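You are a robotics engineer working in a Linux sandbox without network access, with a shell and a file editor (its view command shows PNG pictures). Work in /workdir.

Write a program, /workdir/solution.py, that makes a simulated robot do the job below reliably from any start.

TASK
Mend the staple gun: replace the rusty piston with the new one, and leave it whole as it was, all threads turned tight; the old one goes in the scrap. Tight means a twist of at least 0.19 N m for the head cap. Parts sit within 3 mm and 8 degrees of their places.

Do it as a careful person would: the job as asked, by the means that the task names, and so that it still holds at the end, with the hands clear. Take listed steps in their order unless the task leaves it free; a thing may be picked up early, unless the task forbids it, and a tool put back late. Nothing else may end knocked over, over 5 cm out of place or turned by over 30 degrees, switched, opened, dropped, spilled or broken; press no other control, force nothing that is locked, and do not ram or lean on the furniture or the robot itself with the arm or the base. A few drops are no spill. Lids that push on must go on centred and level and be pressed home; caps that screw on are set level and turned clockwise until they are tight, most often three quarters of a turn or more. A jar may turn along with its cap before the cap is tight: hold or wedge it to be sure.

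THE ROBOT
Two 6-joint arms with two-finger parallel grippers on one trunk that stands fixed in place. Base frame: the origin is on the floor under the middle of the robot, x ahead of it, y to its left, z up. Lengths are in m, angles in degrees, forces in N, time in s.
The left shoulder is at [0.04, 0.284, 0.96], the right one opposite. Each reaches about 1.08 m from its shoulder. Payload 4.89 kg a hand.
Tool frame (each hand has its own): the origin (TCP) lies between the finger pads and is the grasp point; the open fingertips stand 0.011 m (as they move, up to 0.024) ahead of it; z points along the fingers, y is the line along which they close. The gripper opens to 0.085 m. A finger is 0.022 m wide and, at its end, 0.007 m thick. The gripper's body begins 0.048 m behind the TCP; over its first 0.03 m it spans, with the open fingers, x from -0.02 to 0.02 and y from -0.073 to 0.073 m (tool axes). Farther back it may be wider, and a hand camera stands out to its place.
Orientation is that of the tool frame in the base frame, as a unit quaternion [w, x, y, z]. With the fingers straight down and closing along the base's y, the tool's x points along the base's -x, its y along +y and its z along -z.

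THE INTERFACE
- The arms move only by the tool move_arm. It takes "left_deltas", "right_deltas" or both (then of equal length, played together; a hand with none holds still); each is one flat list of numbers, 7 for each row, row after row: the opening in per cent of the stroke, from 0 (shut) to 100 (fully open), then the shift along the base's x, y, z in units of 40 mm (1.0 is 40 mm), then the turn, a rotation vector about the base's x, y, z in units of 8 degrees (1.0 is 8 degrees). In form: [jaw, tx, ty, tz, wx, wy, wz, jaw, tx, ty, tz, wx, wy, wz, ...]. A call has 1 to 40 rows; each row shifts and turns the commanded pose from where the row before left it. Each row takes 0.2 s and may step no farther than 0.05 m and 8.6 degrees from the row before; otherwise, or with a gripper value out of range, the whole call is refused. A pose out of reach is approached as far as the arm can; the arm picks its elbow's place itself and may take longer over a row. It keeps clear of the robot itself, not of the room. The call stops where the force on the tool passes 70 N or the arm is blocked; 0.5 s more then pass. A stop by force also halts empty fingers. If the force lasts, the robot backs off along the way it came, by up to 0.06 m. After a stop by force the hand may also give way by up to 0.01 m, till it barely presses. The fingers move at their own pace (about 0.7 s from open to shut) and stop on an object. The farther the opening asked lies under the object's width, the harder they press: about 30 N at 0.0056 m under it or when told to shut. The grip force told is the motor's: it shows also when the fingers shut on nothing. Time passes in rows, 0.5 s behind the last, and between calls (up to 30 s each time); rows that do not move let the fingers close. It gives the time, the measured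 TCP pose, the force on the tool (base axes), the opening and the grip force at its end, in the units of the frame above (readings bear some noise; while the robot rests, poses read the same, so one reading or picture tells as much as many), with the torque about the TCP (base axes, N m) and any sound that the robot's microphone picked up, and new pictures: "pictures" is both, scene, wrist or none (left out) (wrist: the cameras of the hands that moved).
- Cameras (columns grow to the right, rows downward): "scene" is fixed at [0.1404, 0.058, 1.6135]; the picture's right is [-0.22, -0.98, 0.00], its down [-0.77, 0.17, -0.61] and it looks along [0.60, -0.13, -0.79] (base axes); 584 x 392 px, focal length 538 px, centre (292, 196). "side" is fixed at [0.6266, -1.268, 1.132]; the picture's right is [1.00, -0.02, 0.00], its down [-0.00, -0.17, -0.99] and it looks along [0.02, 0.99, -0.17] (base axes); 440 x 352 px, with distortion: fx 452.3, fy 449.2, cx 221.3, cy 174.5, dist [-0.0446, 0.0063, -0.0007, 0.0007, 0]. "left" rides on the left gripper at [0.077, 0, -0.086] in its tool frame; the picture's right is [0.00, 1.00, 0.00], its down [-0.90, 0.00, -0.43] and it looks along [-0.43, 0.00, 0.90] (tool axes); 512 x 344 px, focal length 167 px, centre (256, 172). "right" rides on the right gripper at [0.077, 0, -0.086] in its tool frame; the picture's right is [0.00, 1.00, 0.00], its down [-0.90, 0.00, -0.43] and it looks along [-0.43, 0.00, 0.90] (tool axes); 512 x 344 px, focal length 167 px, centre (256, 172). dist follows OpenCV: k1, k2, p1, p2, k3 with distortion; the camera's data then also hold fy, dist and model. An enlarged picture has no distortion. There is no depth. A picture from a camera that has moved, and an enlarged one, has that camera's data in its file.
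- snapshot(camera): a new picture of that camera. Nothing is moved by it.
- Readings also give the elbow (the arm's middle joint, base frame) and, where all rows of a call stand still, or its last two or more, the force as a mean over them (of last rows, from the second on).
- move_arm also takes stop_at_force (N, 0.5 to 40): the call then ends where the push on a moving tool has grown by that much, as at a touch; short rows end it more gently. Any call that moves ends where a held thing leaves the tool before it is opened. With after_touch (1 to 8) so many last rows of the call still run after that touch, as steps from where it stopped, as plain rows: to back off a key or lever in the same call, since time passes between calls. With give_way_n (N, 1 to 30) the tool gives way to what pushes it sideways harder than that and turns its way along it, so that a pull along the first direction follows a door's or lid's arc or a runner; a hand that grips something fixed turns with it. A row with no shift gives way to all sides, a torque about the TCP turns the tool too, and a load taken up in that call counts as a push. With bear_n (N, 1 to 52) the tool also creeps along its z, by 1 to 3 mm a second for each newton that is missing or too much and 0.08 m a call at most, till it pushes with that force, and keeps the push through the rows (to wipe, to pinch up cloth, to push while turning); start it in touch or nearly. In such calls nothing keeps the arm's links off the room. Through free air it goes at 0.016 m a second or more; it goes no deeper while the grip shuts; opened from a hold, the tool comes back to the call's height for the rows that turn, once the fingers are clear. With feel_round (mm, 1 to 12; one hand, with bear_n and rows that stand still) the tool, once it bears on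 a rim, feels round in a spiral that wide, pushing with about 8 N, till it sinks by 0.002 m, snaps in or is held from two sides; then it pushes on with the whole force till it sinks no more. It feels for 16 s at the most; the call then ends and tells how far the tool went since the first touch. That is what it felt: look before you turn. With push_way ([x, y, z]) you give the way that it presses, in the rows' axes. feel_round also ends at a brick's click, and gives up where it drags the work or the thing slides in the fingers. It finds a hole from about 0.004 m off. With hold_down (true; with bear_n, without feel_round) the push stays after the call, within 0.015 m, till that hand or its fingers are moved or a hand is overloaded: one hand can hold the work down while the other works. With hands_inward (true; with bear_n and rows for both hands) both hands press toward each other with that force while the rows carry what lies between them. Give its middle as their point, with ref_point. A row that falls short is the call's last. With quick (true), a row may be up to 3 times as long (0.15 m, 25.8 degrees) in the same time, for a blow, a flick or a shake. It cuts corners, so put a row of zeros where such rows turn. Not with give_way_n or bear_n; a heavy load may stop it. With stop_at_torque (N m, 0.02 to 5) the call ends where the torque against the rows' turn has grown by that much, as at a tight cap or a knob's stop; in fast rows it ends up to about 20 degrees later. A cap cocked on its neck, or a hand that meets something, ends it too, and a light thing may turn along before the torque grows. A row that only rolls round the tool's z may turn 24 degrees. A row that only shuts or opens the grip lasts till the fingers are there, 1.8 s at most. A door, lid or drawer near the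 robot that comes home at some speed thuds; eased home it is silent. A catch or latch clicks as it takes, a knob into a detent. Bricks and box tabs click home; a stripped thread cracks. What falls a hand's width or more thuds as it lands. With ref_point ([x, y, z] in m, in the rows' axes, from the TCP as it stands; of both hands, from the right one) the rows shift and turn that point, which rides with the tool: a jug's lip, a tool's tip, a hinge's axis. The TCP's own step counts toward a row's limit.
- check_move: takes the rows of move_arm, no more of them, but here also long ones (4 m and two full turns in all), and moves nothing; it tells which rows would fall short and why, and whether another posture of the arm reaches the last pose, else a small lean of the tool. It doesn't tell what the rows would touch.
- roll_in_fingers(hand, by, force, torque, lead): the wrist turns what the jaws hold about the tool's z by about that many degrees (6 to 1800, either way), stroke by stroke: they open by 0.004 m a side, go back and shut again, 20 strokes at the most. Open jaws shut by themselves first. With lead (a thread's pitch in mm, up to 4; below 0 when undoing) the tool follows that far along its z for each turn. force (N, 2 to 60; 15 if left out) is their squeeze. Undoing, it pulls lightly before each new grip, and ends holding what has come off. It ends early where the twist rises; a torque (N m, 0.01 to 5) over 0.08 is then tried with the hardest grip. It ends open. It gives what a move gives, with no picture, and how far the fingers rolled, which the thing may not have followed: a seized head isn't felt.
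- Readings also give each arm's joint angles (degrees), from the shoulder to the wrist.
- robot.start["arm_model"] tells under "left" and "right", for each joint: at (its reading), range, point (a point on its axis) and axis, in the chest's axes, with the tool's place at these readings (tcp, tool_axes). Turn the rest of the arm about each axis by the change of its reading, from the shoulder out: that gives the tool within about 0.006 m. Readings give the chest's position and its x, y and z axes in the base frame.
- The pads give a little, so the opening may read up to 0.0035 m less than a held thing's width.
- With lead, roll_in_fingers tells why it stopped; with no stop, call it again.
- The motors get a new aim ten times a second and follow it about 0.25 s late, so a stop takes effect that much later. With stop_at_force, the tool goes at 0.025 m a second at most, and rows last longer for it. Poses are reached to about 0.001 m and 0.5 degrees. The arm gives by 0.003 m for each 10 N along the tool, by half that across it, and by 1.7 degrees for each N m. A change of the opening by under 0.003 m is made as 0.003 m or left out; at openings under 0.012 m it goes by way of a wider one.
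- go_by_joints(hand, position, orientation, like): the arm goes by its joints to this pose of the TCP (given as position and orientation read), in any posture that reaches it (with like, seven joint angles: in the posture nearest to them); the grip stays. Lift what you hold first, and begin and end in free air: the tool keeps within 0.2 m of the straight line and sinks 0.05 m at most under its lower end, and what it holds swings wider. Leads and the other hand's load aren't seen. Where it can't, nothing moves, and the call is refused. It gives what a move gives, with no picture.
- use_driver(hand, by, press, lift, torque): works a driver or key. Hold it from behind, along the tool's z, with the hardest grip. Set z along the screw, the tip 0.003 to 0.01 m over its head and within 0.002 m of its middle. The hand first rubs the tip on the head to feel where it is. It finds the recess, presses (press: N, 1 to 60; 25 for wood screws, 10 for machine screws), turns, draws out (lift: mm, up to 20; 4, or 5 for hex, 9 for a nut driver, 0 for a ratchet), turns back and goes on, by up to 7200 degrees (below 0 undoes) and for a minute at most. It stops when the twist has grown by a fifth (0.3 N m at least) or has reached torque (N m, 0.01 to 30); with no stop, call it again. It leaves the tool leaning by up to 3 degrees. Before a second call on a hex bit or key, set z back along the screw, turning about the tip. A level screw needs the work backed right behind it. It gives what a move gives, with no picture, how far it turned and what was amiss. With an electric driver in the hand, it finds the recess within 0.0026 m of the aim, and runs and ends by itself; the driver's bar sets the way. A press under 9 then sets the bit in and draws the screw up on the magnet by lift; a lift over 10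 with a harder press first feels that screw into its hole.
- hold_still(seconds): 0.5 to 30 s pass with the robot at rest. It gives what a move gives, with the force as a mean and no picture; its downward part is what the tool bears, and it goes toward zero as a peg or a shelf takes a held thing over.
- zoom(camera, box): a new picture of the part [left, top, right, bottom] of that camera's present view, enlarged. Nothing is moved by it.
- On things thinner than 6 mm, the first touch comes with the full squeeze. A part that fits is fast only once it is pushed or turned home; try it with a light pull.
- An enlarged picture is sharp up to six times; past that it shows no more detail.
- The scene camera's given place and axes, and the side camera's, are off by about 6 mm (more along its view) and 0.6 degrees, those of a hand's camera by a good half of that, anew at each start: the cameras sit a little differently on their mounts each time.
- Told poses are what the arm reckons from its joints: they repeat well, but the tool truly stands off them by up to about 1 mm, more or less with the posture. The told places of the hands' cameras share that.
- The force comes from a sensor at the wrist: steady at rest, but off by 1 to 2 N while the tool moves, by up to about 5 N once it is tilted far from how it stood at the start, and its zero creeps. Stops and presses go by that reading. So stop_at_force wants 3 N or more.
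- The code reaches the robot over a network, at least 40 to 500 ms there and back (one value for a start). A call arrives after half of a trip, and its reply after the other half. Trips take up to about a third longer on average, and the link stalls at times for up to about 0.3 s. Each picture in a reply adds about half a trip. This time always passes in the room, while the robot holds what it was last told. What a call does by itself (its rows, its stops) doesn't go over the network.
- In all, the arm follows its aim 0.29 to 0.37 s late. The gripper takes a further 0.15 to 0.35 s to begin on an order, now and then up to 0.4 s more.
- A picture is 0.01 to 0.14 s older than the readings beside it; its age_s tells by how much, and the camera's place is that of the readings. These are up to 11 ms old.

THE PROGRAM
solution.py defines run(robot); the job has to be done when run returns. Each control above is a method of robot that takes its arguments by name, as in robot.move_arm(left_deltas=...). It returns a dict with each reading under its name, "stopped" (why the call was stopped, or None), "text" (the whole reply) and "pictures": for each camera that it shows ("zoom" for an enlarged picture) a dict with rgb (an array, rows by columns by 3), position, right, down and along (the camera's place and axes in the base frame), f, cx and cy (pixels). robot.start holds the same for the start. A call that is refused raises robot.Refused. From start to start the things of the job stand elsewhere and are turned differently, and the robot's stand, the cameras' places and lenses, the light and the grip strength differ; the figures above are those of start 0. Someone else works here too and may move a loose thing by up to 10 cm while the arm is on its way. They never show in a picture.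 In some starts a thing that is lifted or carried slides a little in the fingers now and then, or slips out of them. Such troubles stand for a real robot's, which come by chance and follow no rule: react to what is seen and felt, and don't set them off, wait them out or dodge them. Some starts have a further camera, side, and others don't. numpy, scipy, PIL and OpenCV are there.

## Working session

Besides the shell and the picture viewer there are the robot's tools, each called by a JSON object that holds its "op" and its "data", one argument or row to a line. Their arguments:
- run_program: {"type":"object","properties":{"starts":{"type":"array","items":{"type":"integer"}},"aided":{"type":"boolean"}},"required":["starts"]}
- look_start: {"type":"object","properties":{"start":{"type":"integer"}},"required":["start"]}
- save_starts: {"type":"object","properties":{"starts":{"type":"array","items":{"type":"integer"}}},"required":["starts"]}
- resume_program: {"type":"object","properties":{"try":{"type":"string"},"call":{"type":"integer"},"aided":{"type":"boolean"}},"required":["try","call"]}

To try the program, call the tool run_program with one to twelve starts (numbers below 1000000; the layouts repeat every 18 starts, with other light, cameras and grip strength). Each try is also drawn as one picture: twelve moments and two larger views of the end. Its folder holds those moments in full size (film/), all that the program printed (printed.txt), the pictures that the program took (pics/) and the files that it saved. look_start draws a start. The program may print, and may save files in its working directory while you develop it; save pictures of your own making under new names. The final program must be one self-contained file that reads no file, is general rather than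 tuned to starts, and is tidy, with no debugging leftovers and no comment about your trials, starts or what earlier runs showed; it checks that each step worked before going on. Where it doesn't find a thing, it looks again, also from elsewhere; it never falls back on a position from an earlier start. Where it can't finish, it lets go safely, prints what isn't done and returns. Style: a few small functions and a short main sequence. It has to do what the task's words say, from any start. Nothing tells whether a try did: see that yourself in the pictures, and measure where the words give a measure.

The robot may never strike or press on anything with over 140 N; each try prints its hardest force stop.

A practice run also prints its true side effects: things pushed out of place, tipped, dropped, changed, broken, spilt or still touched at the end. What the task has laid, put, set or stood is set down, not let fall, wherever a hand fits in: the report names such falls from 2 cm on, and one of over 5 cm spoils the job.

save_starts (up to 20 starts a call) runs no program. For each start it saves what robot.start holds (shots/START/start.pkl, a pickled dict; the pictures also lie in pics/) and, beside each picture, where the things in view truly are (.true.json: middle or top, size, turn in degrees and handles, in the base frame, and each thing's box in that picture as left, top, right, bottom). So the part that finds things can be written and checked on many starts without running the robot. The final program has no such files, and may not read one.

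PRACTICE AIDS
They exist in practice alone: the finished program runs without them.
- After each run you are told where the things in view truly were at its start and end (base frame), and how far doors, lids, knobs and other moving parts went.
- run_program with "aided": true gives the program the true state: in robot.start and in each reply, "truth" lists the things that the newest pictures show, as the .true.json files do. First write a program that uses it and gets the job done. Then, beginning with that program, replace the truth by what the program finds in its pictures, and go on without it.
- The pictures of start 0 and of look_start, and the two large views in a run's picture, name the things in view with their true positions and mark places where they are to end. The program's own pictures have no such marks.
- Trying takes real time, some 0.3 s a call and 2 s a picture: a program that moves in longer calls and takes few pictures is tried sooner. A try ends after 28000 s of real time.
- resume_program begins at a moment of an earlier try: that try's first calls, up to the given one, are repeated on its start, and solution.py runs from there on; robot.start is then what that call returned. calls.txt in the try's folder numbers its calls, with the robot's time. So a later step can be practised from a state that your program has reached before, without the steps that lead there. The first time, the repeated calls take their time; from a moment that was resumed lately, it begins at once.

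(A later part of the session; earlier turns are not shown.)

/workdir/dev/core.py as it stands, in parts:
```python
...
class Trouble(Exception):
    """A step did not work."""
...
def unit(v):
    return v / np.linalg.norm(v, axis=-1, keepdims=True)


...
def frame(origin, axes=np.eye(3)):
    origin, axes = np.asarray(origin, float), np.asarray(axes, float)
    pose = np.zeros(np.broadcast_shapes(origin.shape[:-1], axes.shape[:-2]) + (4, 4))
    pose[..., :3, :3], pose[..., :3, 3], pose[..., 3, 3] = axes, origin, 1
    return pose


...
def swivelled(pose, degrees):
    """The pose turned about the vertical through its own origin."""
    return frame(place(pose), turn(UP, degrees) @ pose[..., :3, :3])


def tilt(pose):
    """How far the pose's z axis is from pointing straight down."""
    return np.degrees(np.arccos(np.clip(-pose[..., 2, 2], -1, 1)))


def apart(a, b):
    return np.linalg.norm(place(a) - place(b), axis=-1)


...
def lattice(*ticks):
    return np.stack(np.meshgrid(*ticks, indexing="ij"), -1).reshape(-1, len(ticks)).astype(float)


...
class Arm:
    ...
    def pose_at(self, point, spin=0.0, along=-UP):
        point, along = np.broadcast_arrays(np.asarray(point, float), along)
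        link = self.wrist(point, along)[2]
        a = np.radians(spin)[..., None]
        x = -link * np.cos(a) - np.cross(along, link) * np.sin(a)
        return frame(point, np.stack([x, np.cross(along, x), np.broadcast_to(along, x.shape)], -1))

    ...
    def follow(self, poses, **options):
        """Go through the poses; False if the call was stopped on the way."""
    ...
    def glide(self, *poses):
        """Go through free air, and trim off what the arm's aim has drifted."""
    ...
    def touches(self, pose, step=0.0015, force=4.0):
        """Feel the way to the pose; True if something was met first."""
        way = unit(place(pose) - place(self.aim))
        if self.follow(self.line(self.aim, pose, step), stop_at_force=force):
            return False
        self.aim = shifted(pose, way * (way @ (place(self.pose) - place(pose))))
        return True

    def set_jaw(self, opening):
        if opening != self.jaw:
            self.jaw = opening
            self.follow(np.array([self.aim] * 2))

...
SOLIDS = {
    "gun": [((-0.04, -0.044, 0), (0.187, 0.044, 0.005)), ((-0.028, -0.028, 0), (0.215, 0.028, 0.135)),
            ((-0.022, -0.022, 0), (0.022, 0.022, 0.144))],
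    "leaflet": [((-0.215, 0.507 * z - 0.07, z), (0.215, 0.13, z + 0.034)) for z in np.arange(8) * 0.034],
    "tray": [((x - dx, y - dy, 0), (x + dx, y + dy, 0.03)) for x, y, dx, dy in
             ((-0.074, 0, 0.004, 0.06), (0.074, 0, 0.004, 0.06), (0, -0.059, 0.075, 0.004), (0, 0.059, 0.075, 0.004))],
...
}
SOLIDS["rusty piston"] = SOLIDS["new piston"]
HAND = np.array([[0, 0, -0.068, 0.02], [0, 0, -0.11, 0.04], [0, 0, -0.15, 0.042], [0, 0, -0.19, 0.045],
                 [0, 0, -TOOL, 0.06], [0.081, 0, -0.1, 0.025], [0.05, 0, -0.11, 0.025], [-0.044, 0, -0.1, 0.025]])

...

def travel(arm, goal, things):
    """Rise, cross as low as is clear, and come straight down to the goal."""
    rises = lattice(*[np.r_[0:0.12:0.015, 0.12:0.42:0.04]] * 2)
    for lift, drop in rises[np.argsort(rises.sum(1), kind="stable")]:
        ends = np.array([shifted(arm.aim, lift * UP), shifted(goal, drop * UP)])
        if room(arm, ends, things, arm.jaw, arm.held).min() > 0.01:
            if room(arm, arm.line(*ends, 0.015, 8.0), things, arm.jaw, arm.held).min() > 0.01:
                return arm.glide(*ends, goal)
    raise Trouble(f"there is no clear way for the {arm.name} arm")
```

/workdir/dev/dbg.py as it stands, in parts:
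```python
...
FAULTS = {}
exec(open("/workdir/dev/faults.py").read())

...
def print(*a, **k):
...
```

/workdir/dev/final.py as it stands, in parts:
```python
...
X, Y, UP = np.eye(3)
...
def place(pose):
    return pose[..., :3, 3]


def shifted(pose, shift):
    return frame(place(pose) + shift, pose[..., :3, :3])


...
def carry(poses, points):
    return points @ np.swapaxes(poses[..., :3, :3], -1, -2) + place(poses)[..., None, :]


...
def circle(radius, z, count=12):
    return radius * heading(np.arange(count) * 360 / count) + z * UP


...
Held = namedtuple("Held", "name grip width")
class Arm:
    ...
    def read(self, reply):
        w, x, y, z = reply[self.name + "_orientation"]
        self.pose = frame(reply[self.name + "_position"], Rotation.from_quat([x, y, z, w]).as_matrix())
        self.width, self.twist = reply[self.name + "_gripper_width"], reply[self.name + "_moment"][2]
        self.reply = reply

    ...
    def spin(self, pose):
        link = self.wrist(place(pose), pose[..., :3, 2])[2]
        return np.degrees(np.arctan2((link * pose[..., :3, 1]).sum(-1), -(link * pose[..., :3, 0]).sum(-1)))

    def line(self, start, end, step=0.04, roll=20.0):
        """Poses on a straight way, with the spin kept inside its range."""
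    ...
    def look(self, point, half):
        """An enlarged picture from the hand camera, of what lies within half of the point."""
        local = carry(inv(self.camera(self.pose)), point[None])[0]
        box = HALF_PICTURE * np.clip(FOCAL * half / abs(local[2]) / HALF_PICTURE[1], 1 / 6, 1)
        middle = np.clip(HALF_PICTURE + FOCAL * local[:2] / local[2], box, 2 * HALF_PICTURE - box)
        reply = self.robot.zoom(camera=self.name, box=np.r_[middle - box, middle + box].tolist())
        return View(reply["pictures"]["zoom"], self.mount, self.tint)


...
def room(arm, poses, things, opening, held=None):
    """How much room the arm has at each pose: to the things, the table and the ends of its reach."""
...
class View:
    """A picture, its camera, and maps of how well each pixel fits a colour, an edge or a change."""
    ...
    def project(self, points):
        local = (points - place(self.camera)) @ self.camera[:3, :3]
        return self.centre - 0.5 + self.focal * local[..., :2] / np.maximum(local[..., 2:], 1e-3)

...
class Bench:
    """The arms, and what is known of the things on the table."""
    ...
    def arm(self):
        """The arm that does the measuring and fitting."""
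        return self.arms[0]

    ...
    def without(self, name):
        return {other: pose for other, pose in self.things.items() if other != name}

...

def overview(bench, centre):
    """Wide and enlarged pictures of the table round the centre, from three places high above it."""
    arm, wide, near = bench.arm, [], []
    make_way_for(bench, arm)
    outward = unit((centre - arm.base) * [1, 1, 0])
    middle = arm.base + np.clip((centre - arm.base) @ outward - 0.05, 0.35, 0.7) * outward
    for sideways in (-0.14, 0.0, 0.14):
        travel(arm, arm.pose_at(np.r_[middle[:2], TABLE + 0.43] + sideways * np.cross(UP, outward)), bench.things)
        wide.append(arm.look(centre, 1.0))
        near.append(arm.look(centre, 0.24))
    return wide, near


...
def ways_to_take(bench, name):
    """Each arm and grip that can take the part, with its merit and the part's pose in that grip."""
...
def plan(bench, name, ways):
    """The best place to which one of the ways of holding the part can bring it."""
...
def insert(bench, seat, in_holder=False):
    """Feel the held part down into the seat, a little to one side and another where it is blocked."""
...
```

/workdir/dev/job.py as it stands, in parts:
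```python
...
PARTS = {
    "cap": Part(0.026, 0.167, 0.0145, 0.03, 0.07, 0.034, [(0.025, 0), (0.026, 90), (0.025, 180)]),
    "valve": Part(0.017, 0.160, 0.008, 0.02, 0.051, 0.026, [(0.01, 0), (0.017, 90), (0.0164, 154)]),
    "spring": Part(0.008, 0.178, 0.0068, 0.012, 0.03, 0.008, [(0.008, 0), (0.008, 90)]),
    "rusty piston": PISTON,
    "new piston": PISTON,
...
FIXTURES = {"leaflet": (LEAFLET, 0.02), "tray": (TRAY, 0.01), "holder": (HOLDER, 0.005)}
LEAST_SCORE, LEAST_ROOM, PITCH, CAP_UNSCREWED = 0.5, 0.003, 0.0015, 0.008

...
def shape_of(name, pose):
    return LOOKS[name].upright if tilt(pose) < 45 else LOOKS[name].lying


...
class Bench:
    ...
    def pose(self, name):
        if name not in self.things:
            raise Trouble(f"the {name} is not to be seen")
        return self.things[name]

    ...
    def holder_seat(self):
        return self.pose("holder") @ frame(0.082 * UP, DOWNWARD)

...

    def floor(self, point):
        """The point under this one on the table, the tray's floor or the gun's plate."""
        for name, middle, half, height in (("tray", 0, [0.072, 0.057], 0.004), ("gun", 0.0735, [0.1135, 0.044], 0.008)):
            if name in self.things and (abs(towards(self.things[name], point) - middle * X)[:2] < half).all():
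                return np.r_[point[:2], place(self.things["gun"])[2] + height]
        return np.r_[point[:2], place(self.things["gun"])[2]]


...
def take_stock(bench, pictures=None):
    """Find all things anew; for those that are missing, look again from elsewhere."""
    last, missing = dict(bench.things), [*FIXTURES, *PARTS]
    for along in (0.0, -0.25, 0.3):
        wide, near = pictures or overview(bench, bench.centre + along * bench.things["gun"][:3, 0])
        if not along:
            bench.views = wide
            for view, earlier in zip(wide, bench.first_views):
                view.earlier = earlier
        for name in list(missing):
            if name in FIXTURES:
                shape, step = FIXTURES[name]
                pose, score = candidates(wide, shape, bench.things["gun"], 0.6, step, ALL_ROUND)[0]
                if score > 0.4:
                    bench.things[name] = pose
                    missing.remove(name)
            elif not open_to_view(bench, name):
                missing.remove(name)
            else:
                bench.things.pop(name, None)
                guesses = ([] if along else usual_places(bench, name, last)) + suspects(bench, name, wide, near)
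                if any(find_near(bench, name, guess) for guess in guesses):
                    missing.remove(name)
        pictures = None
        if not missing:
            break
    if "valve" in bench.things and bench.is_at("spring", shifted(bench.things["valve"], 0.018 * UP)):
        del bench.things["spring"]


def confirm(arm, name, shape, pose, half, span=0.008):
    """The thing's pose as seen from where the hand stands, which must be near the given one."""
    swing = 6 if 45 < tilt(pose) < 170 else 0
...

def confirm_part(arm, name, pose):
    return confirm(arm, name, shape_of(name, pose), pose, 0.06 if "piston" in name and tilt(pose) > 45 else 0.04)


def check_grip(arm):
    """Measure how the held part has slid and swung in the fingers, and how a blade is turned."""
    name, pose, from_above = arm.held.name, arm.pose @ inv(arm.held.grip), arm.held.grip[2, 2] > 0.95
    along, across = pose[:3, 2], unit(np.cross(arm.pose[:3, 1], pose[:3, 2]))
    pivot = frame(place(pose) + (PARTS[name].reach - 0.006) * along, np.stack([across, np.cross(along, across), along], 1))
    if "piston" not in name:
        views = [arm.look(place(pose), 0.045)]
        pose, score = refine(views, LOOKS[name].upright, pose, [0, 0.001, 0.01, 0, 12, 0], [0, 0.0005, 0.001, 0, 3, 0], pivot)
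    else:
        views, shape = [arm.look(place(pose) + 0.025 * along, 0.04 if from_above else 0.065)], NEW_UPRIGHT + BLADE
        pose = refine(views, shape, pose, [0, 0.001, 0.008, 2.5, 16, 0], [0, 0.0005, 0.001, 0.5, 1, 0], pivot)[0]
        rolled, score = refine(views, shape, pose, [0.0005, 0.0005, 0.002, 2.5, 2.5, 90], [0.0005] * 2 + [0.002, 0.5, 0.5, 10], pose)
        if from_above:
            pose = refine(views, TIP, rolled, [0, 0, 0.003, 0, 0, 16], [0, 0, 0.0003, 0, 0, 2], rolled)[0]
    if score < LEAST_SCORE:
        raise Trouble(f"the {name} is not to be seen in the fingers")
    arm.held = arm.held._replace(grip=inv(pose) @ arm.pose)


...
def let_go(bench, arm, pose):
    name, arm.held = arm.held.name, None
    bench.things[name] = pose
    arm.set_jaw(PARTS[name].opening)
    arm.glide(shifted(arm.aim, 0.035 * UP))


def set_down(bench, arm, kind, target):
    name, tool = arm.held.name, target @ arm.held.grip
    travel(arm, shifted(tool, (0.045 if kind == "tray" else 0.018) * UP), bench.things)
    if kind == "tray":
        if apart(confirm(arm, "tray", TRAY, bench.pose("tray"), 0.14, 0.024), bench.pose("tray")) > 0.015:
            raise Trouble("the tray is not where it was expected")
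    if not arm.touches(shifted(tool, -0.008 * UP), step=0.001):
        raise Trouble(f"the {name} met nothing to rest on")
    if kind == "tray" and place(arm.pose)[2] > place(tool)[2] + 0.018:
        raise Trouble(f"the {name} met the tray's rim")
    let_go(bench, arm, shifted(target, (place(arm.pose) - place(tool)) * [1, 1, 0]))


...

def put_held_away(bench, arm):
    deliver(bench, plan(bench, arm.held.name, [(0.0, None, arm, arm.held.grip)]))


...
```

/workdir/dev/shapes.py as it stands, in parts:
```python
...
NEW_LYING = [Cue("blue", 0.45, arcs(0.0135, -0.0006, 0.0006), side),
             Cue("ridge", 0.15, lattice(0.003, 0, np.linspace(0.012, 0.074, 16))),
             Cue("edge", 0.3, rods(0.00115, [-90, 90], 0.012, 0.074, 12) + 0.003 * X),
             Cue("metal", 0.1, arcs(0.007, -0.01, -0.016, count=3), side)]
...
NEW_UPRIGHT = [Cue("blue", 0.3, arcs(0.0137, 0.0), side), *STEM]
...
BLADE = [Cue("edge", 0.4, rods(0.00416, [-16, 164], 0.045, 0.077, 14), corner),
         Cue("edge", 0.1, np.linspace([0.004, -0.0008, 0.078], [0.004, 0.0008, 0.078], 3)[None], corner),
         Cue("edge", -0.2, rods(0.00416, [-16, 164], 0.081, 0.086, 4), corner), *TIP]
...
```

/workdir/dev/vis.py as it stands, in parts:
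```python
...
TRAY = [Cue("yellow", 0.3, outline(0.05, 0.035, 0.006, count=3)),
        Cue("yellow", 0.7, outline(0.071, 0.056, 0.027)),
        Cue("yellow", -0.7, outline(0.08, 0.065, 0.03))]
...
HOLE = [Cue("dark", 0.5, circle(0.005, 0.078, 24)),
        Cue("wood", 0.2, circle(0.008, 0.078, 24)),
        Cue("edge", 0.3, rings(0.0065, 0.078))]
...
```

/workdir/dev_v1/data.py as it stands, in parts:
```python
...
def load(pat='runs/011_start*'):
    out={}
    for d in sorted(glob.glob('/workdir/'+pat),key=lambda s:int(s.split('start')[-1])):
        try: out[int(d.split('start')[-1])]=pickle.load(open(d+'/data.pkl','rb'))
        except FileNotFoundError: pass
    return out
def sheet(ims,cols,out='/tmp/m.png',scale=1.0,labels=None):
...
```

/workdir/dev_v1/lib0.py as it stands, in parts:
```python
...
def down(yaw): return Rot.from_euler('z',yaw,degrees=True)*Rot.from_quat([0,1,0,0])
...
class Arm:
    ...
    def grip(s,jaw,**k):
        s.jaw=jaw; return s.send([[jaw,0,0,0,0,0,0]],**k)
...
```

```bash
cd /workdir; awk '/^#104 /,/^#130 /' runs/021_start4/log.txt | cut -c1-190; echo; awk '/^#153 /,/^#160 /' runs/021_start4/log.txt | cut -c1-190; awk '/^#38 plan/,/^#44 /' runs/021_start3/log.txt | cut -c1-190
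```

```text
#104 confirm new piston [0.6037 0.1866 0.8225] tilt 0.0 scores [0.76]
  105 t232 r n1 j35 [0.604  0.1869 0.8833] F [ 0.   0.2 -0.2] Mz 0.0 w 0.0296 g 0.1
  106 t234 r n8 j35 _force=6 [0.6039 0.1868 0.8541] F [-0.4  0.1  0.6] Mz 0.01 w 0.0296 g 0.2
  107 t236 r n2 j0 [0.6039 0.1869 0.8542] F [-0.3  0.6  0.5] Mz 0.01 w 0.014 g 30.6
  108 t240 r n16 j0 [ 0.6507 -0.0009  1.0137] F [ 0.  -0.1 -0.2] Mz 0.0 w 0.014 g 30.9
     truth new piston [0.65, -0.001, 0.953] -46.0 0 [ 0.5 -0.4 60.7]
#109 check_grip new piston [ 0.6504 -0.0007  0.9808] tilt 0.7 scores [1.28 1.3  0.21]
  110 t243 r n2 j0 [ 0.6508 -0.0004  1.0031] F [-0.3 -0.1 -0.3] Mz -0.01 w 0.014 g 30.5
     truth new piston [0.65, 0.0, 0.942] -46.0 0 [ 0.2 -0.2 61.1]
  111 t252 r n40 j0 _force=4.0 [ 0.6505 -0.0011  0.9246] F [-0.3 -0.1 -0.4] Mz 0.0 w 0.014 g 30.7 stopped in row 40 (right hand): touch
     truth new piston [0.649, -0.001, 0.863] -46.0 0 [ 0.5 -0.9 61.6]
  112 t253 r n2 j0 [ 0.6509 -0.0003  1.0026] F [-0.2 -0.1 -0.8] Mz 0.0 w 0.014 g 30.4
     truth new piston [0.65, 0.0, 0.941] -46.0 0 [ 0.2 -0.2 61.6]
  113 t255 r n3 j0 [ 0.6506 -0.0013  1.0142] F [-0.3 -0.4 -0.4] Mz -0.01 w 0.014 g 31.0
     truth new piston [0.649, -0.001, 0.953] -46.0 0 [ 0.7 -0.8 61.2]
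#114 check_grip new piston [ 0.6502 -0.0007  0.9832] tilt 0.1 scores [1.31 1.31 0.22]
  115 t258 r n2 j0 [ 0.6518 -0.0016  1.0009] F [ 0.2 -0.2 -0.1] Mz 0.0 w 0.014 g 30.5
     truth new piston [0.651, -0.001, 0.94] -46.0 0 [ 0.4 -0.  60.9]
  116 t267 r n40 j0 _force=4.0 [ 0.6513 -0.0014  0.9255] F [-0.9  0.1  0.4] Mz 0.02 w 0.014 g 30.6 stopped in row 40 (right hand): touch
     truth new piston [0.65, -0.001, 0.864] -46.0 1 [ 0.6 -0.5 61.5]
  117 t268 r n2 j0 [ 0.6515 -0.0017  0.9999] F [ 0.1 -0.1 -1.3] Mz 0.0 w 0.014 g 30.8
     truth new piston [0.65, -0.001, 0.939] -46.0 1 [ 0.9 -0.3 60.9]
  118 t269 r n3 j0 [ 0.6507 -0.0014  1.0132] F [-0.3  0.3 -0.9] Mz 0.02 w 0.014 g 31.0
     truth new piston [0.649, -0.001, 0.952] -46.0 1 [ 0.8 -0.8 61.2]
#119 check_grip new piston [ 0.6502 -0.0007  0.9823] tilt 0.5 scores [1.35 1.35 0.21]
  120 t273 r n2 j0 [0.6497 0.0004 1.0003] F [-0.7 -0.1 -0.5] Mz 0.01 w 0.014 g 30.3
     truth new piston [0.649, 0.001, 0.939] -46.0 0 [ 0.7 -0.3 61.3]
  121 t282 r n40 j0 _force=4.0 [ 0.65   -0.0006  0.9251] F [-0.2 -1.   1.1] Mz 0.01 w 0.014 g 30.7 stopped in row 40 (right hand): touch
     truth new piston [0.649, -0.001, 0.864] -46.0 0 [ 0.2 -1.2 61.1]
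  122 t283 r n2 j0 [0.6501 0.0004 1.0002] F [ 0.1  0.4 -1.1] Mz 0.0 w 0.014 g 31.0
     truth new piston [0.649, 0.0, 0.939] -46.0 0 [ 0.3 -1.2 61.2]
  123 t284 r n3 j0 [ 0.6498 -0.0017  1.0129] F [-0.4  0.4 -0.5] Mz 0.01 w 0.014 g 30.8
     truth new piston [0.649, -0.002, 0.952] -46.0 0 [ 0.1 -1.  60.9]
#124 check_grip new piston [ 0.6497 -0.0011  0.9815] tilt 0.8 scores [1.29 1.3  0.21]
  125 t288 r n2 j0 [ 0.6488 -0.0018  1.0009] F [0.  0.3 0.1] Mz 0.01 w 0.014 g 31.1
     truth new piston [0.648, -0.001, 0.94] -46.0 0 [ 0.4 -0.9 60.9]
  126 t297 r n40 j0 _force=4.0 [ 0.6491 -0.0021  0.9213] F [ 3.   0.  -0.4] Mz 0.0 w 0.014 g 31.0
     truth new piston [0.649, -0.001, 0.86] -46.0 0 [ 0.  -0.3 61.3]
  127 t298 r n6 j0 _force=4.0 [ 0.6492 -0.0016  0.9162] F [0.4 0.1 0.3] Mz -0.02 w 0.014 g 31.0 stopped in row 5 (right hand): touch
     truth new piston [0.649, -0.001, 0.855] -46.0 0 [-0.5 -0.5 61.2]
  128 t300 r n2 j35 [ 0.6482 -0.0017  0.9161] F [-0.4  0.2 -0.1] Mz 0.0 w 0.0296 g 0.0
  129 t301 r n1 j35 [ 0.648  -0.0019  0.9513] F [-0.4  0.  -0.4] Mz -0.01 w 0.0296 g 0.0
#130 confirm new piston [ 0.6491 -0.0008  0.8845] tilt 0.0 scores [0.61]

#153 check_grip cap [ 0.6499 -0.0012  0.9579] tilt 0.8 scores [0.66]
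  154 t339 r n2 j40 [ 0.6497 -0.0004  0.9552] F [-0.4  0.  -1. ] Mz 0.01 w 0.0511 g 30.9
     truth head cap [0.649, -0.001, 0.945] 103.0 1 [ 1.  -0.3 10.2]
  155 t344 r n18 j40 _force=4.0 [ 0.6498 -0.0008  0.9218] F [ 0.  -0.3 -0.1] Mz 0.0 w 0.0507 g 31.0 stopped in row 18 (right hand): touch
     truth head cap [0.649, -0.001, 0.912] 104.0 0 [0.9 0.2 9.8]
  156 t346 r n2 j82 [ 0.6498 -0.0008  0.9219] F [-0.8  0.1 -0.3] Mz -0.01 w 0.0706 g 0.1
  157 t347 r n1 j82 [ 0.6501 -0.0002  0.9566] F [ 0.   0.5 -0.9] Mz -0.02 w 0.0706 g 0.0
#158 confirm cap [ 0.6485 -0.0031  0.9155] tilt 0.0 scores [0.45]
  159 t350 r n14 j82 [0.6494 0.0002 0.9596] F [0.  0.6 0.2] Mz 0.01 w 0.0706 g 0.1
#160 confirm cap  scores [0.44]
#38 plan new piston right table [0.5119 0.0605 0.7543] tilt 83 lean 80 merit 0.087 ways 28 cpu 3
  39 t57 r n2 j35 [0.7751 0.0233 0.9146] F [-0.4 -0.3  0.6] Mz 0.01 w 0.0297 g 0.0
  40 t63 r n28 j35 [0.736  0.1331 0.8081] F [-0.1 -0.4  0.6] Mz 0.02 w 0.0297 g 0.1
#41 confirm new piston [0.7381 0.111  0.7543] tilt 83.0 scores [0.8]
  42 t64 r n1 j35 [0.7345 0.1314 0.8029] F [0.1 0.1 0.4] Mz 0.0 w 0.0297 g 0.1
  43 t67 r n8 j35 _force=6 [0.7344 0.1314 0.7723] F [-0.4 -0.3  1.3] Mz 0.02 w 0.0297 g 0.2
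  44 t68 r n2 j0 [0.7344 0.1314 0.7722] F [-0.5 -0.2  1.5] Mz 0.02 w 0.014 g 24.1
     truth new piston [0.742, 0.083, 0.751] -171.0 83 [47.8  0.5 23.8]
#44 !!! Trouble: there is no clear way for the right arm
```

```bash
cd /workdir; awk '/^#158 /,0' runs/021_start3/log.txt | cut -c1-170; sed -n 21,40p dev/off.py; cat dev/data.py
```

```text
#158 check_grip cap [ 0.6496 -0.002   0.9578] tilt 0.2 scores [0.72]
  159 t310 r n2 j40 [ 0.65   -0.0015  0.956 ] F [-0.6 -0.3 -0.7] Mz 0.02 w 0.0515 g 24.0
     truth head cap [0.649, -0.001, 0.946] 101.0 0 [ 0.7  0.9 10. ]
  160 t315 r n19 j40 _force=4.0 [ 0.6499 -0.0014  0.9224] F [-0.5 -0.1  0.8] Mz 0.01 w 0.0515 g 24.8 stopped in row 19 (right hand): touch
     truth head cap [0.649, -0.001, 0.912] 102.0 0 [ 0.7  0.7 10.4]
  161 t316 r n2 j82 [ 0.6499 -0.0006  0.9227] F [-0.6 -0.2  0.9] Mz 0.02 w 0.0699 g 0.0
  162 t317 r n1 j82 [ 0.6498 -0.0008  0.9566] F [-0.5  0.6 -0.5] Mz 0.02 w 0.0699 g 0.2
#163 confirm cap [ 0.6481 -0.0026  0.9154] tilt 0.0 scores [0.5]
  164 t322 r n21 j82 [ 0.6494 -0.0008  0.9597] F [-0.6  0.6  0.5] Mz 0.03 w 0.0699 g 0.1
#165 confirm cap [ 0.651  -0.0015  0.9154] tilt 0.0 scores [0.49]
  166 t323 r n1 j82 [ 0.6515 -0.0012  0.9545] F [-1.   0.6  1. ] Mz 0.03 w 0.0699 g 0.0
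  167 t325 r n8 j82 _force=6 [ 0.6515 -0.0012  0.9245] F [-0.3 -0.2  0.8] Mz 0.02 w 0.0699 g 0.0
  168 t327 r n2 j40 [ 0.6516 -0.002   0.9247] F [-0.6 -2.6  1.5] Mz 0.02 w 0.0508 g 24.8
  169 t338 r n39 j40 bear_n=5 torque=0.1 [ 0.6505 -0.0003  0.9232] F [-3.   0.7  4.1] Mz 0.06 w 0.0508 g 25.1
     truth head cap [0.649, -0.001, 0.91] 158.0 0 [-1.4 -0.8 13.2]
  170 t340 r n2 j82 [ 0.6505 -0.0003  0.9232] F [ 0.   0.3 -0.1] Mz 0.02 w 0.0704 g 0.1
  171 t344 r n16 j82 [ 0.6515 -0.0016  0.921 ] F [ 0.5  1.1 -0.2] Mz 0.02 w 0.0704 g 0.0
  172 t345 r n1 j82 [ 0.6494 -0.0014  0.923 ] F [-0.5  0.5  0.4] Mz 0.01 w 0.0704 g 0.1
  173 t347 r n2 j40 [ 0.6493 -0.0015  0.9235] F [-0.3 -1.2  0.8] Mz 0.0 w 0.052 g 25.0
  174 t354 r n21 j40 bear_n=5 torque=0.1 [ 0.6492 -0.0019  0.9223] F [-1.  -3.4  5.2] Mz 0.06 w 0.052 g 24.9
     truth head cap [0.649, -0.001, 0.909] -142.0 0 [ 0.6 -0.8 13.3]
  175 t356 r n2 j82 [ 0.6492 -0.002   0.9223] F [-0.2  0.2  0.6] Mz 0.02 w 0.0704 g 0.1
  176 t359 r n16 j82 [ 0.6489 -0.0015  0.9201] F [-0.6  0.3  0.1] Mz 0.02 w 0.0704 g 0.0
  177 t360 r n1 j82 [ 0.6492 -0.0015  0.9221] F [-1.1  0.2  0.2] Mz 0.01 w 0.0704 g 0.1
  178 t362 r n2 j40 [ 0.65   -0.002   0.9224] F [-0.2 -1.9  0.9] Mz 0.01 w 0.0515 g 24.8
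  179 t370 r n21 j40 bear_n=5 torque=0.1 [ 0.6498 -0.0014  0.9209] F [-1.  -1.9  4.5] Mz 0.07 w 0.0515 g 25.1
     truth head cap [0.649, -0.001, 0.908] -81.0 0 [-0.1 -0.8 12.9]
  180 t371 r n2 j82 [ 0.6498 -0.0014  0.921 ] F [-0.6  0.   0.3] Mz 0.02 w 0.0699 g 0.1
  181 t375 r n16 j82 [ 0.6495 -0.0015  0.9187] F [-0.1  0.1  0.1] Mz 0.02 w 0.0699 g 0.1
  182 t376 r n1 j82 [ 0.6497 -0.0016  0.9208] F [-0.4  0.5 -0.3] Mz 0.01 w 0.0699 g 0.1
  183 t378 r n2 j40 [ 0.6497 -0.0018  0.9209] F [-0.7 -0.8 -0.1] Mz 0.0 w 0.0508 g 24.4
  184 t381 r n21 j40 bear_n=5 torque=0.1 [ 0.6493 -0.0017  0.9201] F [-0.4 -0.6  0.4] Mz -0.18 w 0.0508 g 24.4 stopped in row 13 (right hand): the torque grew by the amou
     truth head cap [0.649, -0.001, 0.907] 116.0 0 [ 0.1  0.7 13.1]
  185 t382 r n1 j40 [ 0.6493 -0.0017  0.9201] F [0.  0.3 0.4] Mz 0.27 w 0.0508 g 24.7
  186 t382 r n1 j40 [ 0.6493 -0.0017  0.9201] F [-0.1  0.1  0.3] Mz 0.3 w 0.0508 g 24.9
  187 t384 r n2 j82 [ 0.6493 -0.0017  0.9201] F [0.  0.2 0.1] Mz 0.03 w 0.0704 g 0.0
  188 t385 r n1 j82 [ 0.6496 -0.002   0.9547] F [-0.3 -0.1 -0.2] Mz 0.02 w 0.0704 g 0.1
  189 t386 r n3 j82 [ 0.6493 -0.0015  0.9762] F [-0.4  0.4 -0.9] Mz 0.01 w 0.0704 g 0.0
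  190 t388 r n2 j0 [ 0.6493 -0.0015  0.9763] F [-0.7  0.4 -1. ] Mz 0.0 w 0.0 g 17.3
  191 t389 r n1 j0 [ 0.6494 -0.0017  0.9661] F [-0.2  0.1  0.6] Mz 0.02 w 0.0 g 17.1
  192 t394 r n29 j0 _force=4.0 [ 0.6492 -0.0018  0.956 ] F [-0.1 -0.3  1.4] Mz 0.03 w 0.0 g 15.1 stopped in row 21 (right hand): touch
  193 t394 r n1 j0 [ 0.6489 -0.0018  0.9755] F [-0.4 -0.1 -0.4] Mz 0.01 w 0.0 g 17.2
  194 t396 r n2 j100 [ 0.6491 -0.0013  0.9758] F [-0.5 -0.3 -0.1] Mz 0.02 w 0.0851 g 0.0
  195 t398 r n6 j100 [ 0.6493 -0.0014  1.076 ] F [-0.3  0.  -0.2] Mz 0.01 w 0.0851 g 0.2
  196 t402 r n18 j100 [ 0.3806 -0.5599  1.199 ] F [-0.5  0.1  0.3] Mz 0.01 w 0.0851 g 0.1
    return cv2.warpAffine(im,np.array([[k,0,k*(h-u)],[0,k,k*(h-v)]],float),(2*h*k,2*h*k),flags=cv2.INTER_CUBIC)
import pickle,glob,numpy as np,cv2
def load(pat='runs/011_start*'):
    out={}
    for d in sorted(glob.glob('/workdir/'+pat),key=lambda s:int(s.split('start')[-1])):
        try: out[int(d.split('start')[-1])]=pickle.load(open(d+'/data.pkl','rb'))
        except FileNotFoundError: pass
    return out
def sheet(ims,cols,out='/tmp/m.png',scale=1.0,labels=None):
    ims=[np.ascontiguousarray(np.clip(i,0,255).astype('u1')) for i in ims]
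    ims=[cv2.cvtColor(i,cv2.COLOR_GRAY2RGB) if i.ndim==2 else i for i in ims]
    if scale!=1: ims=[cv2.resize(i,None,fx=scale,fy=scale,interpolation=cv2.INTER_AREA if scale<1 else cv2.INTER_CUBIC) for i in ims]
    h=max(i.shape[0] for i in ims);w=max(i.shape[1] for i in ims);rows=(len(ims)+cols-1)//cols
    M=np.zeros((h*rows,w*cols,3),'u1')
    for k,i in enumerate(ims):
        if labels: cv2.putText(i,str(labels[k]),(3,14),0,0.5,(0,255,0),1)
        M[(k//cols)*h:(k//cols)*h+i.shape[0],(k%cols)*w:(k%cols)*w+i.shape[1]]=i
    cv2.imwrite(out,M[...,::-1])
```

```bash
cd /workdir; cat > dev/off.py <<'E'
import sys,time; sys.path.insert(0,'/workdir/dev')
from data import *
exec(open('/workdir/dev/final.py').read())
np.set_printoptions(suppress=True,precision=4,linewidth=160)
def draw(view,pts,col=(255,0,255),im=None,r=1):
    im=(np.exp(view.log)-8).clip(0,255).astype('u1').copy() if im is None else im
    for u,v in view.project(np.asarray(pts).reshape(-1,3)):
        if abs(u)<5000 and abs(v)<5000: cv2.circle(im,(int(round(u*16)),int(round(v*16))),int(r*16),col,-1,cv2.LINE_AA,4)
    return im
def rgb(view): return (np.exp(view.log)-8).clip(0,255).astype('u1').copy()
def draw_shape(view,shape,pose,im=None,r=0.7):
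    im=rgb(view) if im is None else im
    for kind,w,pts,aspect in shape:
        t,share=aspect(pose,place(view.camera))
        if share>0.3: draw(view,carry(t,pts.reshape(-1,3)),(255,0,255) if w>0 else (0,255,255),im,r)
    return im
def notes(*runs,tag=''):
    out=[]
    for r in runs:
        for d in sorted(glob.glob(f'/workdir/runs/{r}'),key=lambda s:(s.split('_start')[0],int(s.split('start')[-1]))):
            try: N=pickle.load(open(d+'/notes.pkl','rb'))
            except Exception: continue
            for n in N:
                if n['tag'].startswith(tag): n['run']=d.split('/')[-1].replace('_start',':');out.append(n)
    return out
def views(n): return [View(p,n['mount'],n['tint']) for p in n['pictures']]
def crop(view,im,pt,h=100,k=2):
    u,v=view.project(np.asarray(pt)[None])[0]
    return cv2.warpAffine(im,np.array([[k,0,k*(h-u)],[0,k,k*(h-v)]],float),(2*h*k,2*h*k),flags=cv2.INTER_CUBIC)
class Fake:
    def __init__(s,k=0): s.start=pickle.load(open(f'/workdir/shots/{k}/start.pkl','rb'))
def bench_of(run,n=None):
    N=notes(run); ov=[x for x in N if x['tag'].startswith('overview')][0]
    x=[x for x in N if 'mount' in x and (n is None or x['n']<=n)][-1]
    b=Bench(Fake()); b.things=dict(x['things']); b.centre=place(b.things['gun'])
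    b.arms.sort(key=lambda arm: np.linalg.norm(arm.base - b.centre))
    b.arm.mount,b.arm.tint,b.arm.pose,b.arm.aim=x['mount'],x['tint'],x['tool'],x['tool']
    b.views=b.first_views=[View(p,x['mount'],x['tint']) for p in ov['pictures'][::2]]
    return b
E
cat > /tmp/a.py <<'E'
exec(open('/workdir/dev/off.py').read())
b=bench_of('021_start3',41); arm=b.arm
p=plan(b,'new piston',ways_to_take(b,'new piston'))
a,g=p.source@p.grip,shifted(p.target@p.grip,0.018*UP)
print(place(a),a[:3,2],arm.spin(a));print(place(g),g[:3,2],arm.spin(g))
held=Held('new piston',p.grip,0.014); th=b.without('new piston')
for lift in (0.03,0.1,0.2,0.3):
    L=arm.line(shifted(a,lift*UP),shifted(g,lift*UP),0.015,8.0)
    print(lift,np.round(room(arm,L,th,0.0,held)*1000).astype(int))
E
python3 /tmp/a.py
```

```text
[0.7361 0.1318 0.7722] [ 0.0079 -0.0517 -0.9986] -67.44772081831772
[0.4947 0.1313 0.7902] [ 0.0262 -0.0453 -0.9986] -78.21200173921339
0.03 [30 31 29 24 15  6  0 -1  4 13 22 31 41 44 45 46 47]
0.1 [33 44 40 31 23 14  6 -1  4 13 22 31 41 50 59 68 78]
0.2 [ 7 17 27 35 28 21 17 16 19 25 32 40 49 58 67 76 86]
0.3 [-31 -21 -11  -2   7  16  25  34  43  51  59  68  76  83  91  98 105]
```

```bash
cd /workdir; cat > solution.py <<'E'
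import numpy as np
def run(robot):
    r = robot.move_arm(right_deltas=[0,0,0,0,0,0,0]*2, bear_n=8, feel_round=3)
    print([l[:200] for l in r["text"].split("\n") if not l.startswith(("left","chest","right_j","right_e"))])
    print([t for t in r.get("truth",[]) if "piston" in t["name"]][:1])
E
```

```text
(no output)
```

{"op": "resume_program", "data": {
  "try": "021_start4",
  "call": 111,
  "aided": true
}}

```text
start 4: the program ran to its end; ended at 260 s after 1 calls; force stops 0; side effects: wgun piston is still touched; picture: runs/022_start4/film.png
truly, at the start (base frame, m): new piston middle [0.672, -0.125, 0.753], turned -99.0 degrees; head cap middle [0.649, -0.001, 0.907], turned -45.0 degrees; scrap top [0.815, -0.23, 0.744], turned -57.0 degrees; piston holder middle [0.602, 0.187, 0.779], turned -77.0 degrees
truly, at the end (base frame, m): new piston middle [0.649, -0.002, 0.855], turned -48.0 degrees; head valve middle [0.48, 0.188, 0.753], turned 31.0 degrees; valve spring middle [0.48, 0.188, 0.768], turned 31.0 degrees; head cap middle [0.52, 0.068, 0.765], turned 105.0 degrees; rusty piston middle [0.804, -0.219, 0.754], turned -136.0 degrees; scrap top [0.815, -0.23, 0.744], turned -57.0 degrees; piston holder middle [0.603, 0.187, 0.779], turned -77.0 degrees; leaflet middle [0.944, 0.032, 0.873], turned -65.0 degrees; scrap tray middle [0.815, -0.23, 0.755], turned -57.0 degrees
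['time: 259.6', 'right_position: [0.6501, -0.0026, 0.916]', 'right_orientation: [-0.007, 0.39, 0.921, 0.008]', 'right_wrist_force: [0.5, 1.2, 0.0]', 'right_mean force: [-0.81, -1.31, 6.75]', 'right_moment: [-0.03, -0.15, 0.0]', 'right_gripper_width: 0.014', 'right_grasp_force: 30.7', "right joints allow a turn about the tool's z of: [100.0, -240.0]", 'the right tool went since the first touch: [-0.0003, -0.0019, 0.0]', 'stopped in row 2 (right hand): it sank and bears again, or is held from two sides; the commanded pose is now the measured one']
[{'name': 'new piston', 'centre': [0.649, -0.002, 0.855], 'size': [0.027, 0.027, 0.098], 'yaw': -48.0, 'tilt': 1, 'foot_top_z': [0.806, 0.904]}]
```

```bash
cd /workdir; python3 - <<'E'
import re
def sub(f,a,b):
    s=open(f).read(); assert s.count(a)==1,(f,a,s.count(a)); open(f,'w').write(s.replace(a,b))
s=open('dev/core.py').read()
i=s.index('def travel(')
s=s[:i]+'''def travel(arm, goal, things):
    """Rise, cross as low as is clear, if need be by way of a point near the shoulder, and come straight down."""
    def clear(poses):
        return room(arm, poses, things, arm.jaw, arm.held).min() > margin

    inward = unit((arm.base - (place(arm.aim) + place(goal)) / 2) * [1, 1, 0])
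    hub = arm.pose_at(arm.base - 0.5 * inward + 0.2 * UP, (arm.spin(arm.aim) + arm.spin(goal)) / 2)
    rises = lattice(*[np.r_[0:0.12:0.015, 0.12:0.42:0.03]] * 2)
    for margin, detour in ((0.01, []), (0.01, [hub]), (LEAST_ROOM, [])):
        for lift, drop in rises[np.argsort(rises.sum(1), kind="stable")]:
            corners = np.array([shifted(arm.aim, lift * UP), *detour, shifted(goal, drop * UP)])
            if clear(corners) and all(clear(arm.line(a, b, 0.015, 8.0)) for a, b in zip(corners, corners[1:])):
                return arm.glide(*corners, goal)
    raise Trouble(f"there is no clear way for the {arm.name} arm")
'''
open('dev/core.py','w').write(s)
sub('dev/core.py','SOLIDS["rusty piston"] = SOLIDS["new piston"]\n','SOLIDS["rusty piston"] = SOLIDS["new piston"]\nLEAST_ROOM = 0.003\n')
sub('dev/job.py','LEAST_SCORE, LEAST_ROOM, PITCH, CAP_UNSCREWED = 0.5, 0.003, 0.0015, 0.008','LEAST_SCORE, PITCH, CAP_UNSCREWED = 0.5, 0.0015, 0.0045')
sub('dev/core.py','''    def set_jaw(''','''    def feel_round(self):
        """Bear down on a rim and feel round for its opening."""
        self.follow(np.array([self.aim] * 2), bear_n=8, feel_round=3, push_way=[0, 0, -1])
        self.aim = self.pose

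    def set_jaw(''')
s=open('dev/job.py').read()
i,j=s.index('def set_down('),s.index('def put_held_away(')
s=s[:i]+'''def set_down(bench, arm, target, height=0.018):
    """Lower the held part from the height till it rests, and let it go."""
    name = arm.held.name
    travel(arm, shifted(target @ arm.held.grip, height * UP), bench.things)
    tool = target @ arm.held.grip
    if not arm.touches(shifted(tool, -0.008 * UP), step=0.001):
        raise Trouble(f"the {name} met nothing to rest on")
    let_go(bench, arm, shifted(target, (place(arm.pose) - place(tool)) * [1, 1, 0]))


def scrap(bench, arm, target):
    """Lay the rusty piston into the tray, and see that it lies there."""
    name, tray = arm.held.name, bench.pose("tray")
    travel(arm, shifted(target @ arm.held.grip, 0.045 * UP), bench.things)
    if apart(confirm(arm, "tray", TRAY, tray, 0.14, 0.024), tray) > 0.015:
        raise Trouble("the tray is not where it was expected")
    check_grip(arm)
    set_down(bench, arm, target, 0.035)
    bench.things[name] = confirm_part(arm, name, bench.things[name], 0.024)
    bench.scrapped = bench.in_tray(name)
    if not bench.scrapped:
        raise Trouble(f"the {name} does not lie in the tray")


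def insert(bench, seat, in_holder=False):
    """Feel the held part down into the seat; where it is blocked, measure again and turn it a little."""
    arm, name = bench.arm, bench.arm.held.name
    entry = PARTS[name].entry
    for swing in (0, 0, 7, -7):
        travel(arm, shifted(seat @ arm.held.grip, (entry + 0.012) * UP), bench.things)
        check_grip(arm)
        if in_holder:
            bench.things["holder"] = confirm(arm, "holder", HOLE, bench.pose("holder"), 0.04)
            seat = frame(place(bench.holder_seat()), seat[:3, :3])
        elif "piston" in name:
            if abs(arm.held.grip[1, 0]) < 0.6:
                raise Trouble("the blade stands askew in the fingers")
            seats = swivelled(seat, np.array([0, 180]))
            seat = seats[abs(arm.spin(seats @ arm.held.grip)).argmin()]
        tool = swivelled(seat, swing) @ arm.held.grip
        arm.glide(shifted(tool, (entry + 0.006) * UP), shifted(tool, entry * UP))
        if not arm.touches(shifted(tool, -0.006 * UP), step=0.002):
            raise Trouble(f"the {name} met nothing to rest on")
        if place(arm.pose)[2] > place(tool)[2] + 0.003 and not in_holder:
            arm.feel_round()
        if place(arm.pose)[2] < place(tool)[2] + 0.004:
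            return let_go(bench, arm, seat)
        arm.glide(shifted(arm.aim, (place(tool)[2] + entry - place(arm.aim)[2]) * UP))
    raise Trouble(f"the {name} does not go in")


def deliver(bench, chosen):
    if chosen.kind == "holder":
        insert(bench, chosen.target, in_holder=True)
    elif chosen.kind == "tray":
        scrap(bench, chosen.arm, chosen.target)
    else:
        set_down(bench, chosen.arm, chosen.target)


'''+s[j:]
open('dev/job.py','w').write(s)
sub('dev/job.py','''def confirm_part(arm, name, pose):
    return confirm(arm, name, shape_of(name, pose), pose, 0.06 if "piston" in name and tilt(pose) > 45 else 0.04)''','''def confirm_part(arm, name, pose, span=0.008):
    half = 0.052 if "piston" in name and tilt(pose) > 45 else 0.032
    return confirm(arm, name, shape_of(name, pose), pose, half + span, span)''')
sub('dev/job.py','NEW_UPRIGHT + BLADE','LOOKS[name].upright + BLADE')
sub('dev/job.py','''    def floor(self''','''    def in_tray(self, name):
        if name not in self.things or "tray" not in self.things:
            return False
        ends = carry(inv(self.things["tray"]) @ self.things[name], lattice(0, 0, [-0.015, 0.06]))
        return bool((abs(ends) < [0.075, 0.06, 0.05]).all())

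    def floor(self''')
sub('dev/job.py','''        del bench.things["spring"]


def confirm(''','''        del bench.things["spring"]
    bench.scrapped |= bench.in_tray("rusty piston")


def confirm(''')
./mk if False else None
E
echo
```

```text
  File "<stdin>", line 114
    ./mk if False else None
    ^
SyntaxError: invalid syntax
```

```bash
ls -t /tmp/bash_jobs.$UID | head -3; d=/tmp/bash_jobs.$UID/$(ls -t /tmp/bash_jobs.$UID | sed -n 2p); ls $d
```

```text
48bf4a722da3
48bf4a722da3
```

```bash
cd /workdir; cat > dev/ed.py <<'E'
def sub(f,a,b):
    f='/workdir/dev/'+f; s=open(f).read(); assert s.count(a)==1,(f,a,s.count(a)); open(f,'w').write(s.replace(a,b))
def between(f,a,b,new):
    f='/workdir/dev/'+f; s=open(f).read(); i=s.index(a); j=s.index(b,i) if b else len(s); open(f,'w').write(s[:i]+new+s[j:])
E
cat > /tmp/e.py <<'E'
exec(open('/workdir/dev/ed.py').read())
between('core.py','def travel(',None,'''def travel(arm, goal, things):
    """Rise, cross as low as is clear, if need be by way of a point nearer the shoulder, and come straight down."""
    def clear(poses):
        return room(arm, poses, things, arm.jaw, arm.held).min() > margin

    outward = unit(((place(arm.aim) + place(goal)) / 2 - arm.base) * [1, 1, 0])
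    hub = arm.pose_at(arm.base + 0.5 * outward + 0.2 * UP, (arm.spin(arm.aim) + arm.spin(goal)) / 2)
    rises = lattice(*[np.r_[0:0.12:0.015, 0.12:0.42:0.03]] * 2)
    for margin, detour in ((0.01, []), (0.01, [hub]), (LEAST_ROOM, [])):
        for lift, drop in rises[np.argsort(rises.sum(1), kind="stable")]:
            corners = np.array([shifted(arm.aim, lift * UP), *detour, shifted(goal, drop * UP)])
            if clear(corners) and all(clear(arm.line(a, b, 0.015, 8.0)) for a, b in zip(corners, corners[1:])):
                return arm.glide(*corners, goal)
    raise Trouble(f"there is no clear way for the {arm.name} arm")
''')
sub('core.py','SOLIDS["rusty piston"] = SOLIDS["new piston"]\n','SOLIDS["rusty piston"] = SOLIDS["new piston"]\nLEAST_ROOM = 0.003\n')
sub('job.py','LEAST_SCORE, LEAST_ROOM, PITCH, CAP_UNSCREWED = 0.5, 0.003, 0.0015, 0.008','LEAST_SCORE, PITCH, CAP_UNSCREWED = 0.5, 0.0015, 0.0045')
sub('core.py','''    def set_jaw(''','''    def feel_round(self):
        """Bear down on a rim and feel round for its opening."""
        self.follow(np.array([self.aim] * 2), bear_n=8, feel_round=3, push_way=[0, 0, -1])
        self.aim = self.pose

    def set_jaw(''')
between('job.py','def set_down(','def put_held_away(','''def set_down(bench, arm, target, height=0.018):
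    """Lower the held part from the height till it rests, and let it go."""
    name, tool = arm.held.name, target @ arm.held.grip
    travel(arm, shifted(tool, height * UP), bench.things)
    if not arm.touches(shifted(tool, -0.008 * UP), step=0.001):
        raise Trouble(f"the {name} met nothing to rest on")
    let_go(bench, arm, shifted(target, (place(arm.pose) - place(tool)) * [1, 1, 0]))


def scrap(bench, arm, target):
    """Lay the rusty piston into the tray, and see that it lies there."""
    name, tray = arm.held.name, bench.pose("tray")
    travel(arm, shifted(target @ arm.held.grip, 0.045 * UP), bench.things)
    if apart(confirm(arm, "tray", TRAY, tray, 0.14, 0.024), tray) > 0.015:
        raise Trouble("the tray is not where it was expected")
    check_grip(arm)
    set_down(bench, arm, target, 0.035)
    bench.things[name] = confirm_part(arm, name, bench.things[name], 0.024)
    bench.scrapped = bench.in_tray(name)
    if not bench.scrapped:
        raise Trouble(f"the {name} does not lie in the tray")


def insert(bench, seat, in_holder=False):
    """Feel the held part down into the seat; where it is blocked, measure again and turn it a little."""
    arm, name = bench.arm, bench.arm.held.name
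    entry = PARTS[name].entry
    for swing in (0, 0, 7, -7):
        travel(arm, shifted(seat @ arm.held.grip, (entry + 0.012) * UP), bench.things)
        check_grip(arm)
        if in_holder:
            bench.things["holder"] = confirm(arm, "holder", HOLE, bench.pose("holder"), 0.04)
            seat = frame(place(bench.holder_seat()), seat[:3, :3])
        elif "piston" in name:
            if abs(arm.held.grip[1, 0]) < 0.6:
                raise Trouble("the blade stands askew in the fingers")
            seats = swivelled(seat, np.array([0, 180]))
            seat = seats[abs(arm.spin(seats @ arm.held.grip)).argmin()]
        tool = swivelled(seat, swing) @ arm.held.grip
        arm.glide(shifted(tool, (entry + 0.006) * UP), shifted(tool, entry * UP))
        if not arm.touches(shifted(tool, -0.006 * UP), step=0.002):
            raise Trouble(f"the {name} met nothing to rest on")
        if place(arm.pose)[2] > place(tool)[2] + 0.003 and not in_holder:
            arm.feel_round()
        if place(arm.pose)[2] < place(tool)[2] + 0.004:
            return let_go(bench, arm, seat)
        arm.glide(shifted(arm.aim, (place(tool)[2] + entry - place(arm.aim)[2]) * UP))
    raise Trouble(f"the {name} does not go in")


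def deliver(bench, chosen):
    if chosen.kind == "holder":
        insert(bench, chosen.target, in_holder=True)
    elif chosen.kind == "tray":
        scrap(bench, chosen.arm, chosen.target)
    else:
        set_down(bench, chosen.arm, chosen.target)


''')
sub('job.py','''def confirm_part(arm, name, pose):
    return confirm(arm, name, shape_of(name, pose), pose, 0.06 if "piston" in name and tilt(pose) > 45 else 0.04)''','''def confirm_part(arm, name, pose, span=0.008):
    half = 0.052 if "piston" in name and tilt(pose) > 45 else 0.032
    return confirm(arm, name, shape_of(name, pose), pose, half + span, span)''')
sub('job.py','NEW_UPRIGHT + BLADE','LOOKS[name].upright + BLADE')
sub('job.py','''    def floor(self''','''    def in_tray(self, name):
        if name not in self.things or "tray" not in self.things:
            return False
        ends = carry(inv(self.things["tray"]) @ self.things[name], lattice(0, 0, [-0.015, 0.06]))
        return bool((abs(ends) < [0.075, 0.06, 0.05]).all())

    def floor(self''')
sub('job.py','''        del bench.things["spring"]


def confirm(''','''        del bench.things["spring"]
    bench.scrapped |= bench.in_tray("rusty piston")


def confirm(''')
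E
python3 /tmp/e.py && ./mk
cat > dev/faults.py <<'E'
def faults_for(folder, start):
    return {}
E
cat > /tmp/a.py <<'E'
exec(open('/workdir/dev/off.py').read())
ims=[];lab=[]
for n in notes('021_start3','021_start13'):
    if n['tag'].startswith(('check_grip new','confirm new','find_near new piston False','confirm rusty')):
        v=views(n)[-1]; p=n['fits'][-1][0]
        im=draw_shape(v,(NEW_UPRIGHT if tilt(p)<45 else NEW_LYING)+(BLADE if 'check' in n['tag'] else []),p)
        ims.append(im);lab.append(f"{n['run']} {n['n']} {n['tag'][:12]} {n['fits'][-1][1]:.2f}")
sheet(ims[:12],3,labels=lab)
E
python3 /tmp/a.py
```

```text
(no output)
```

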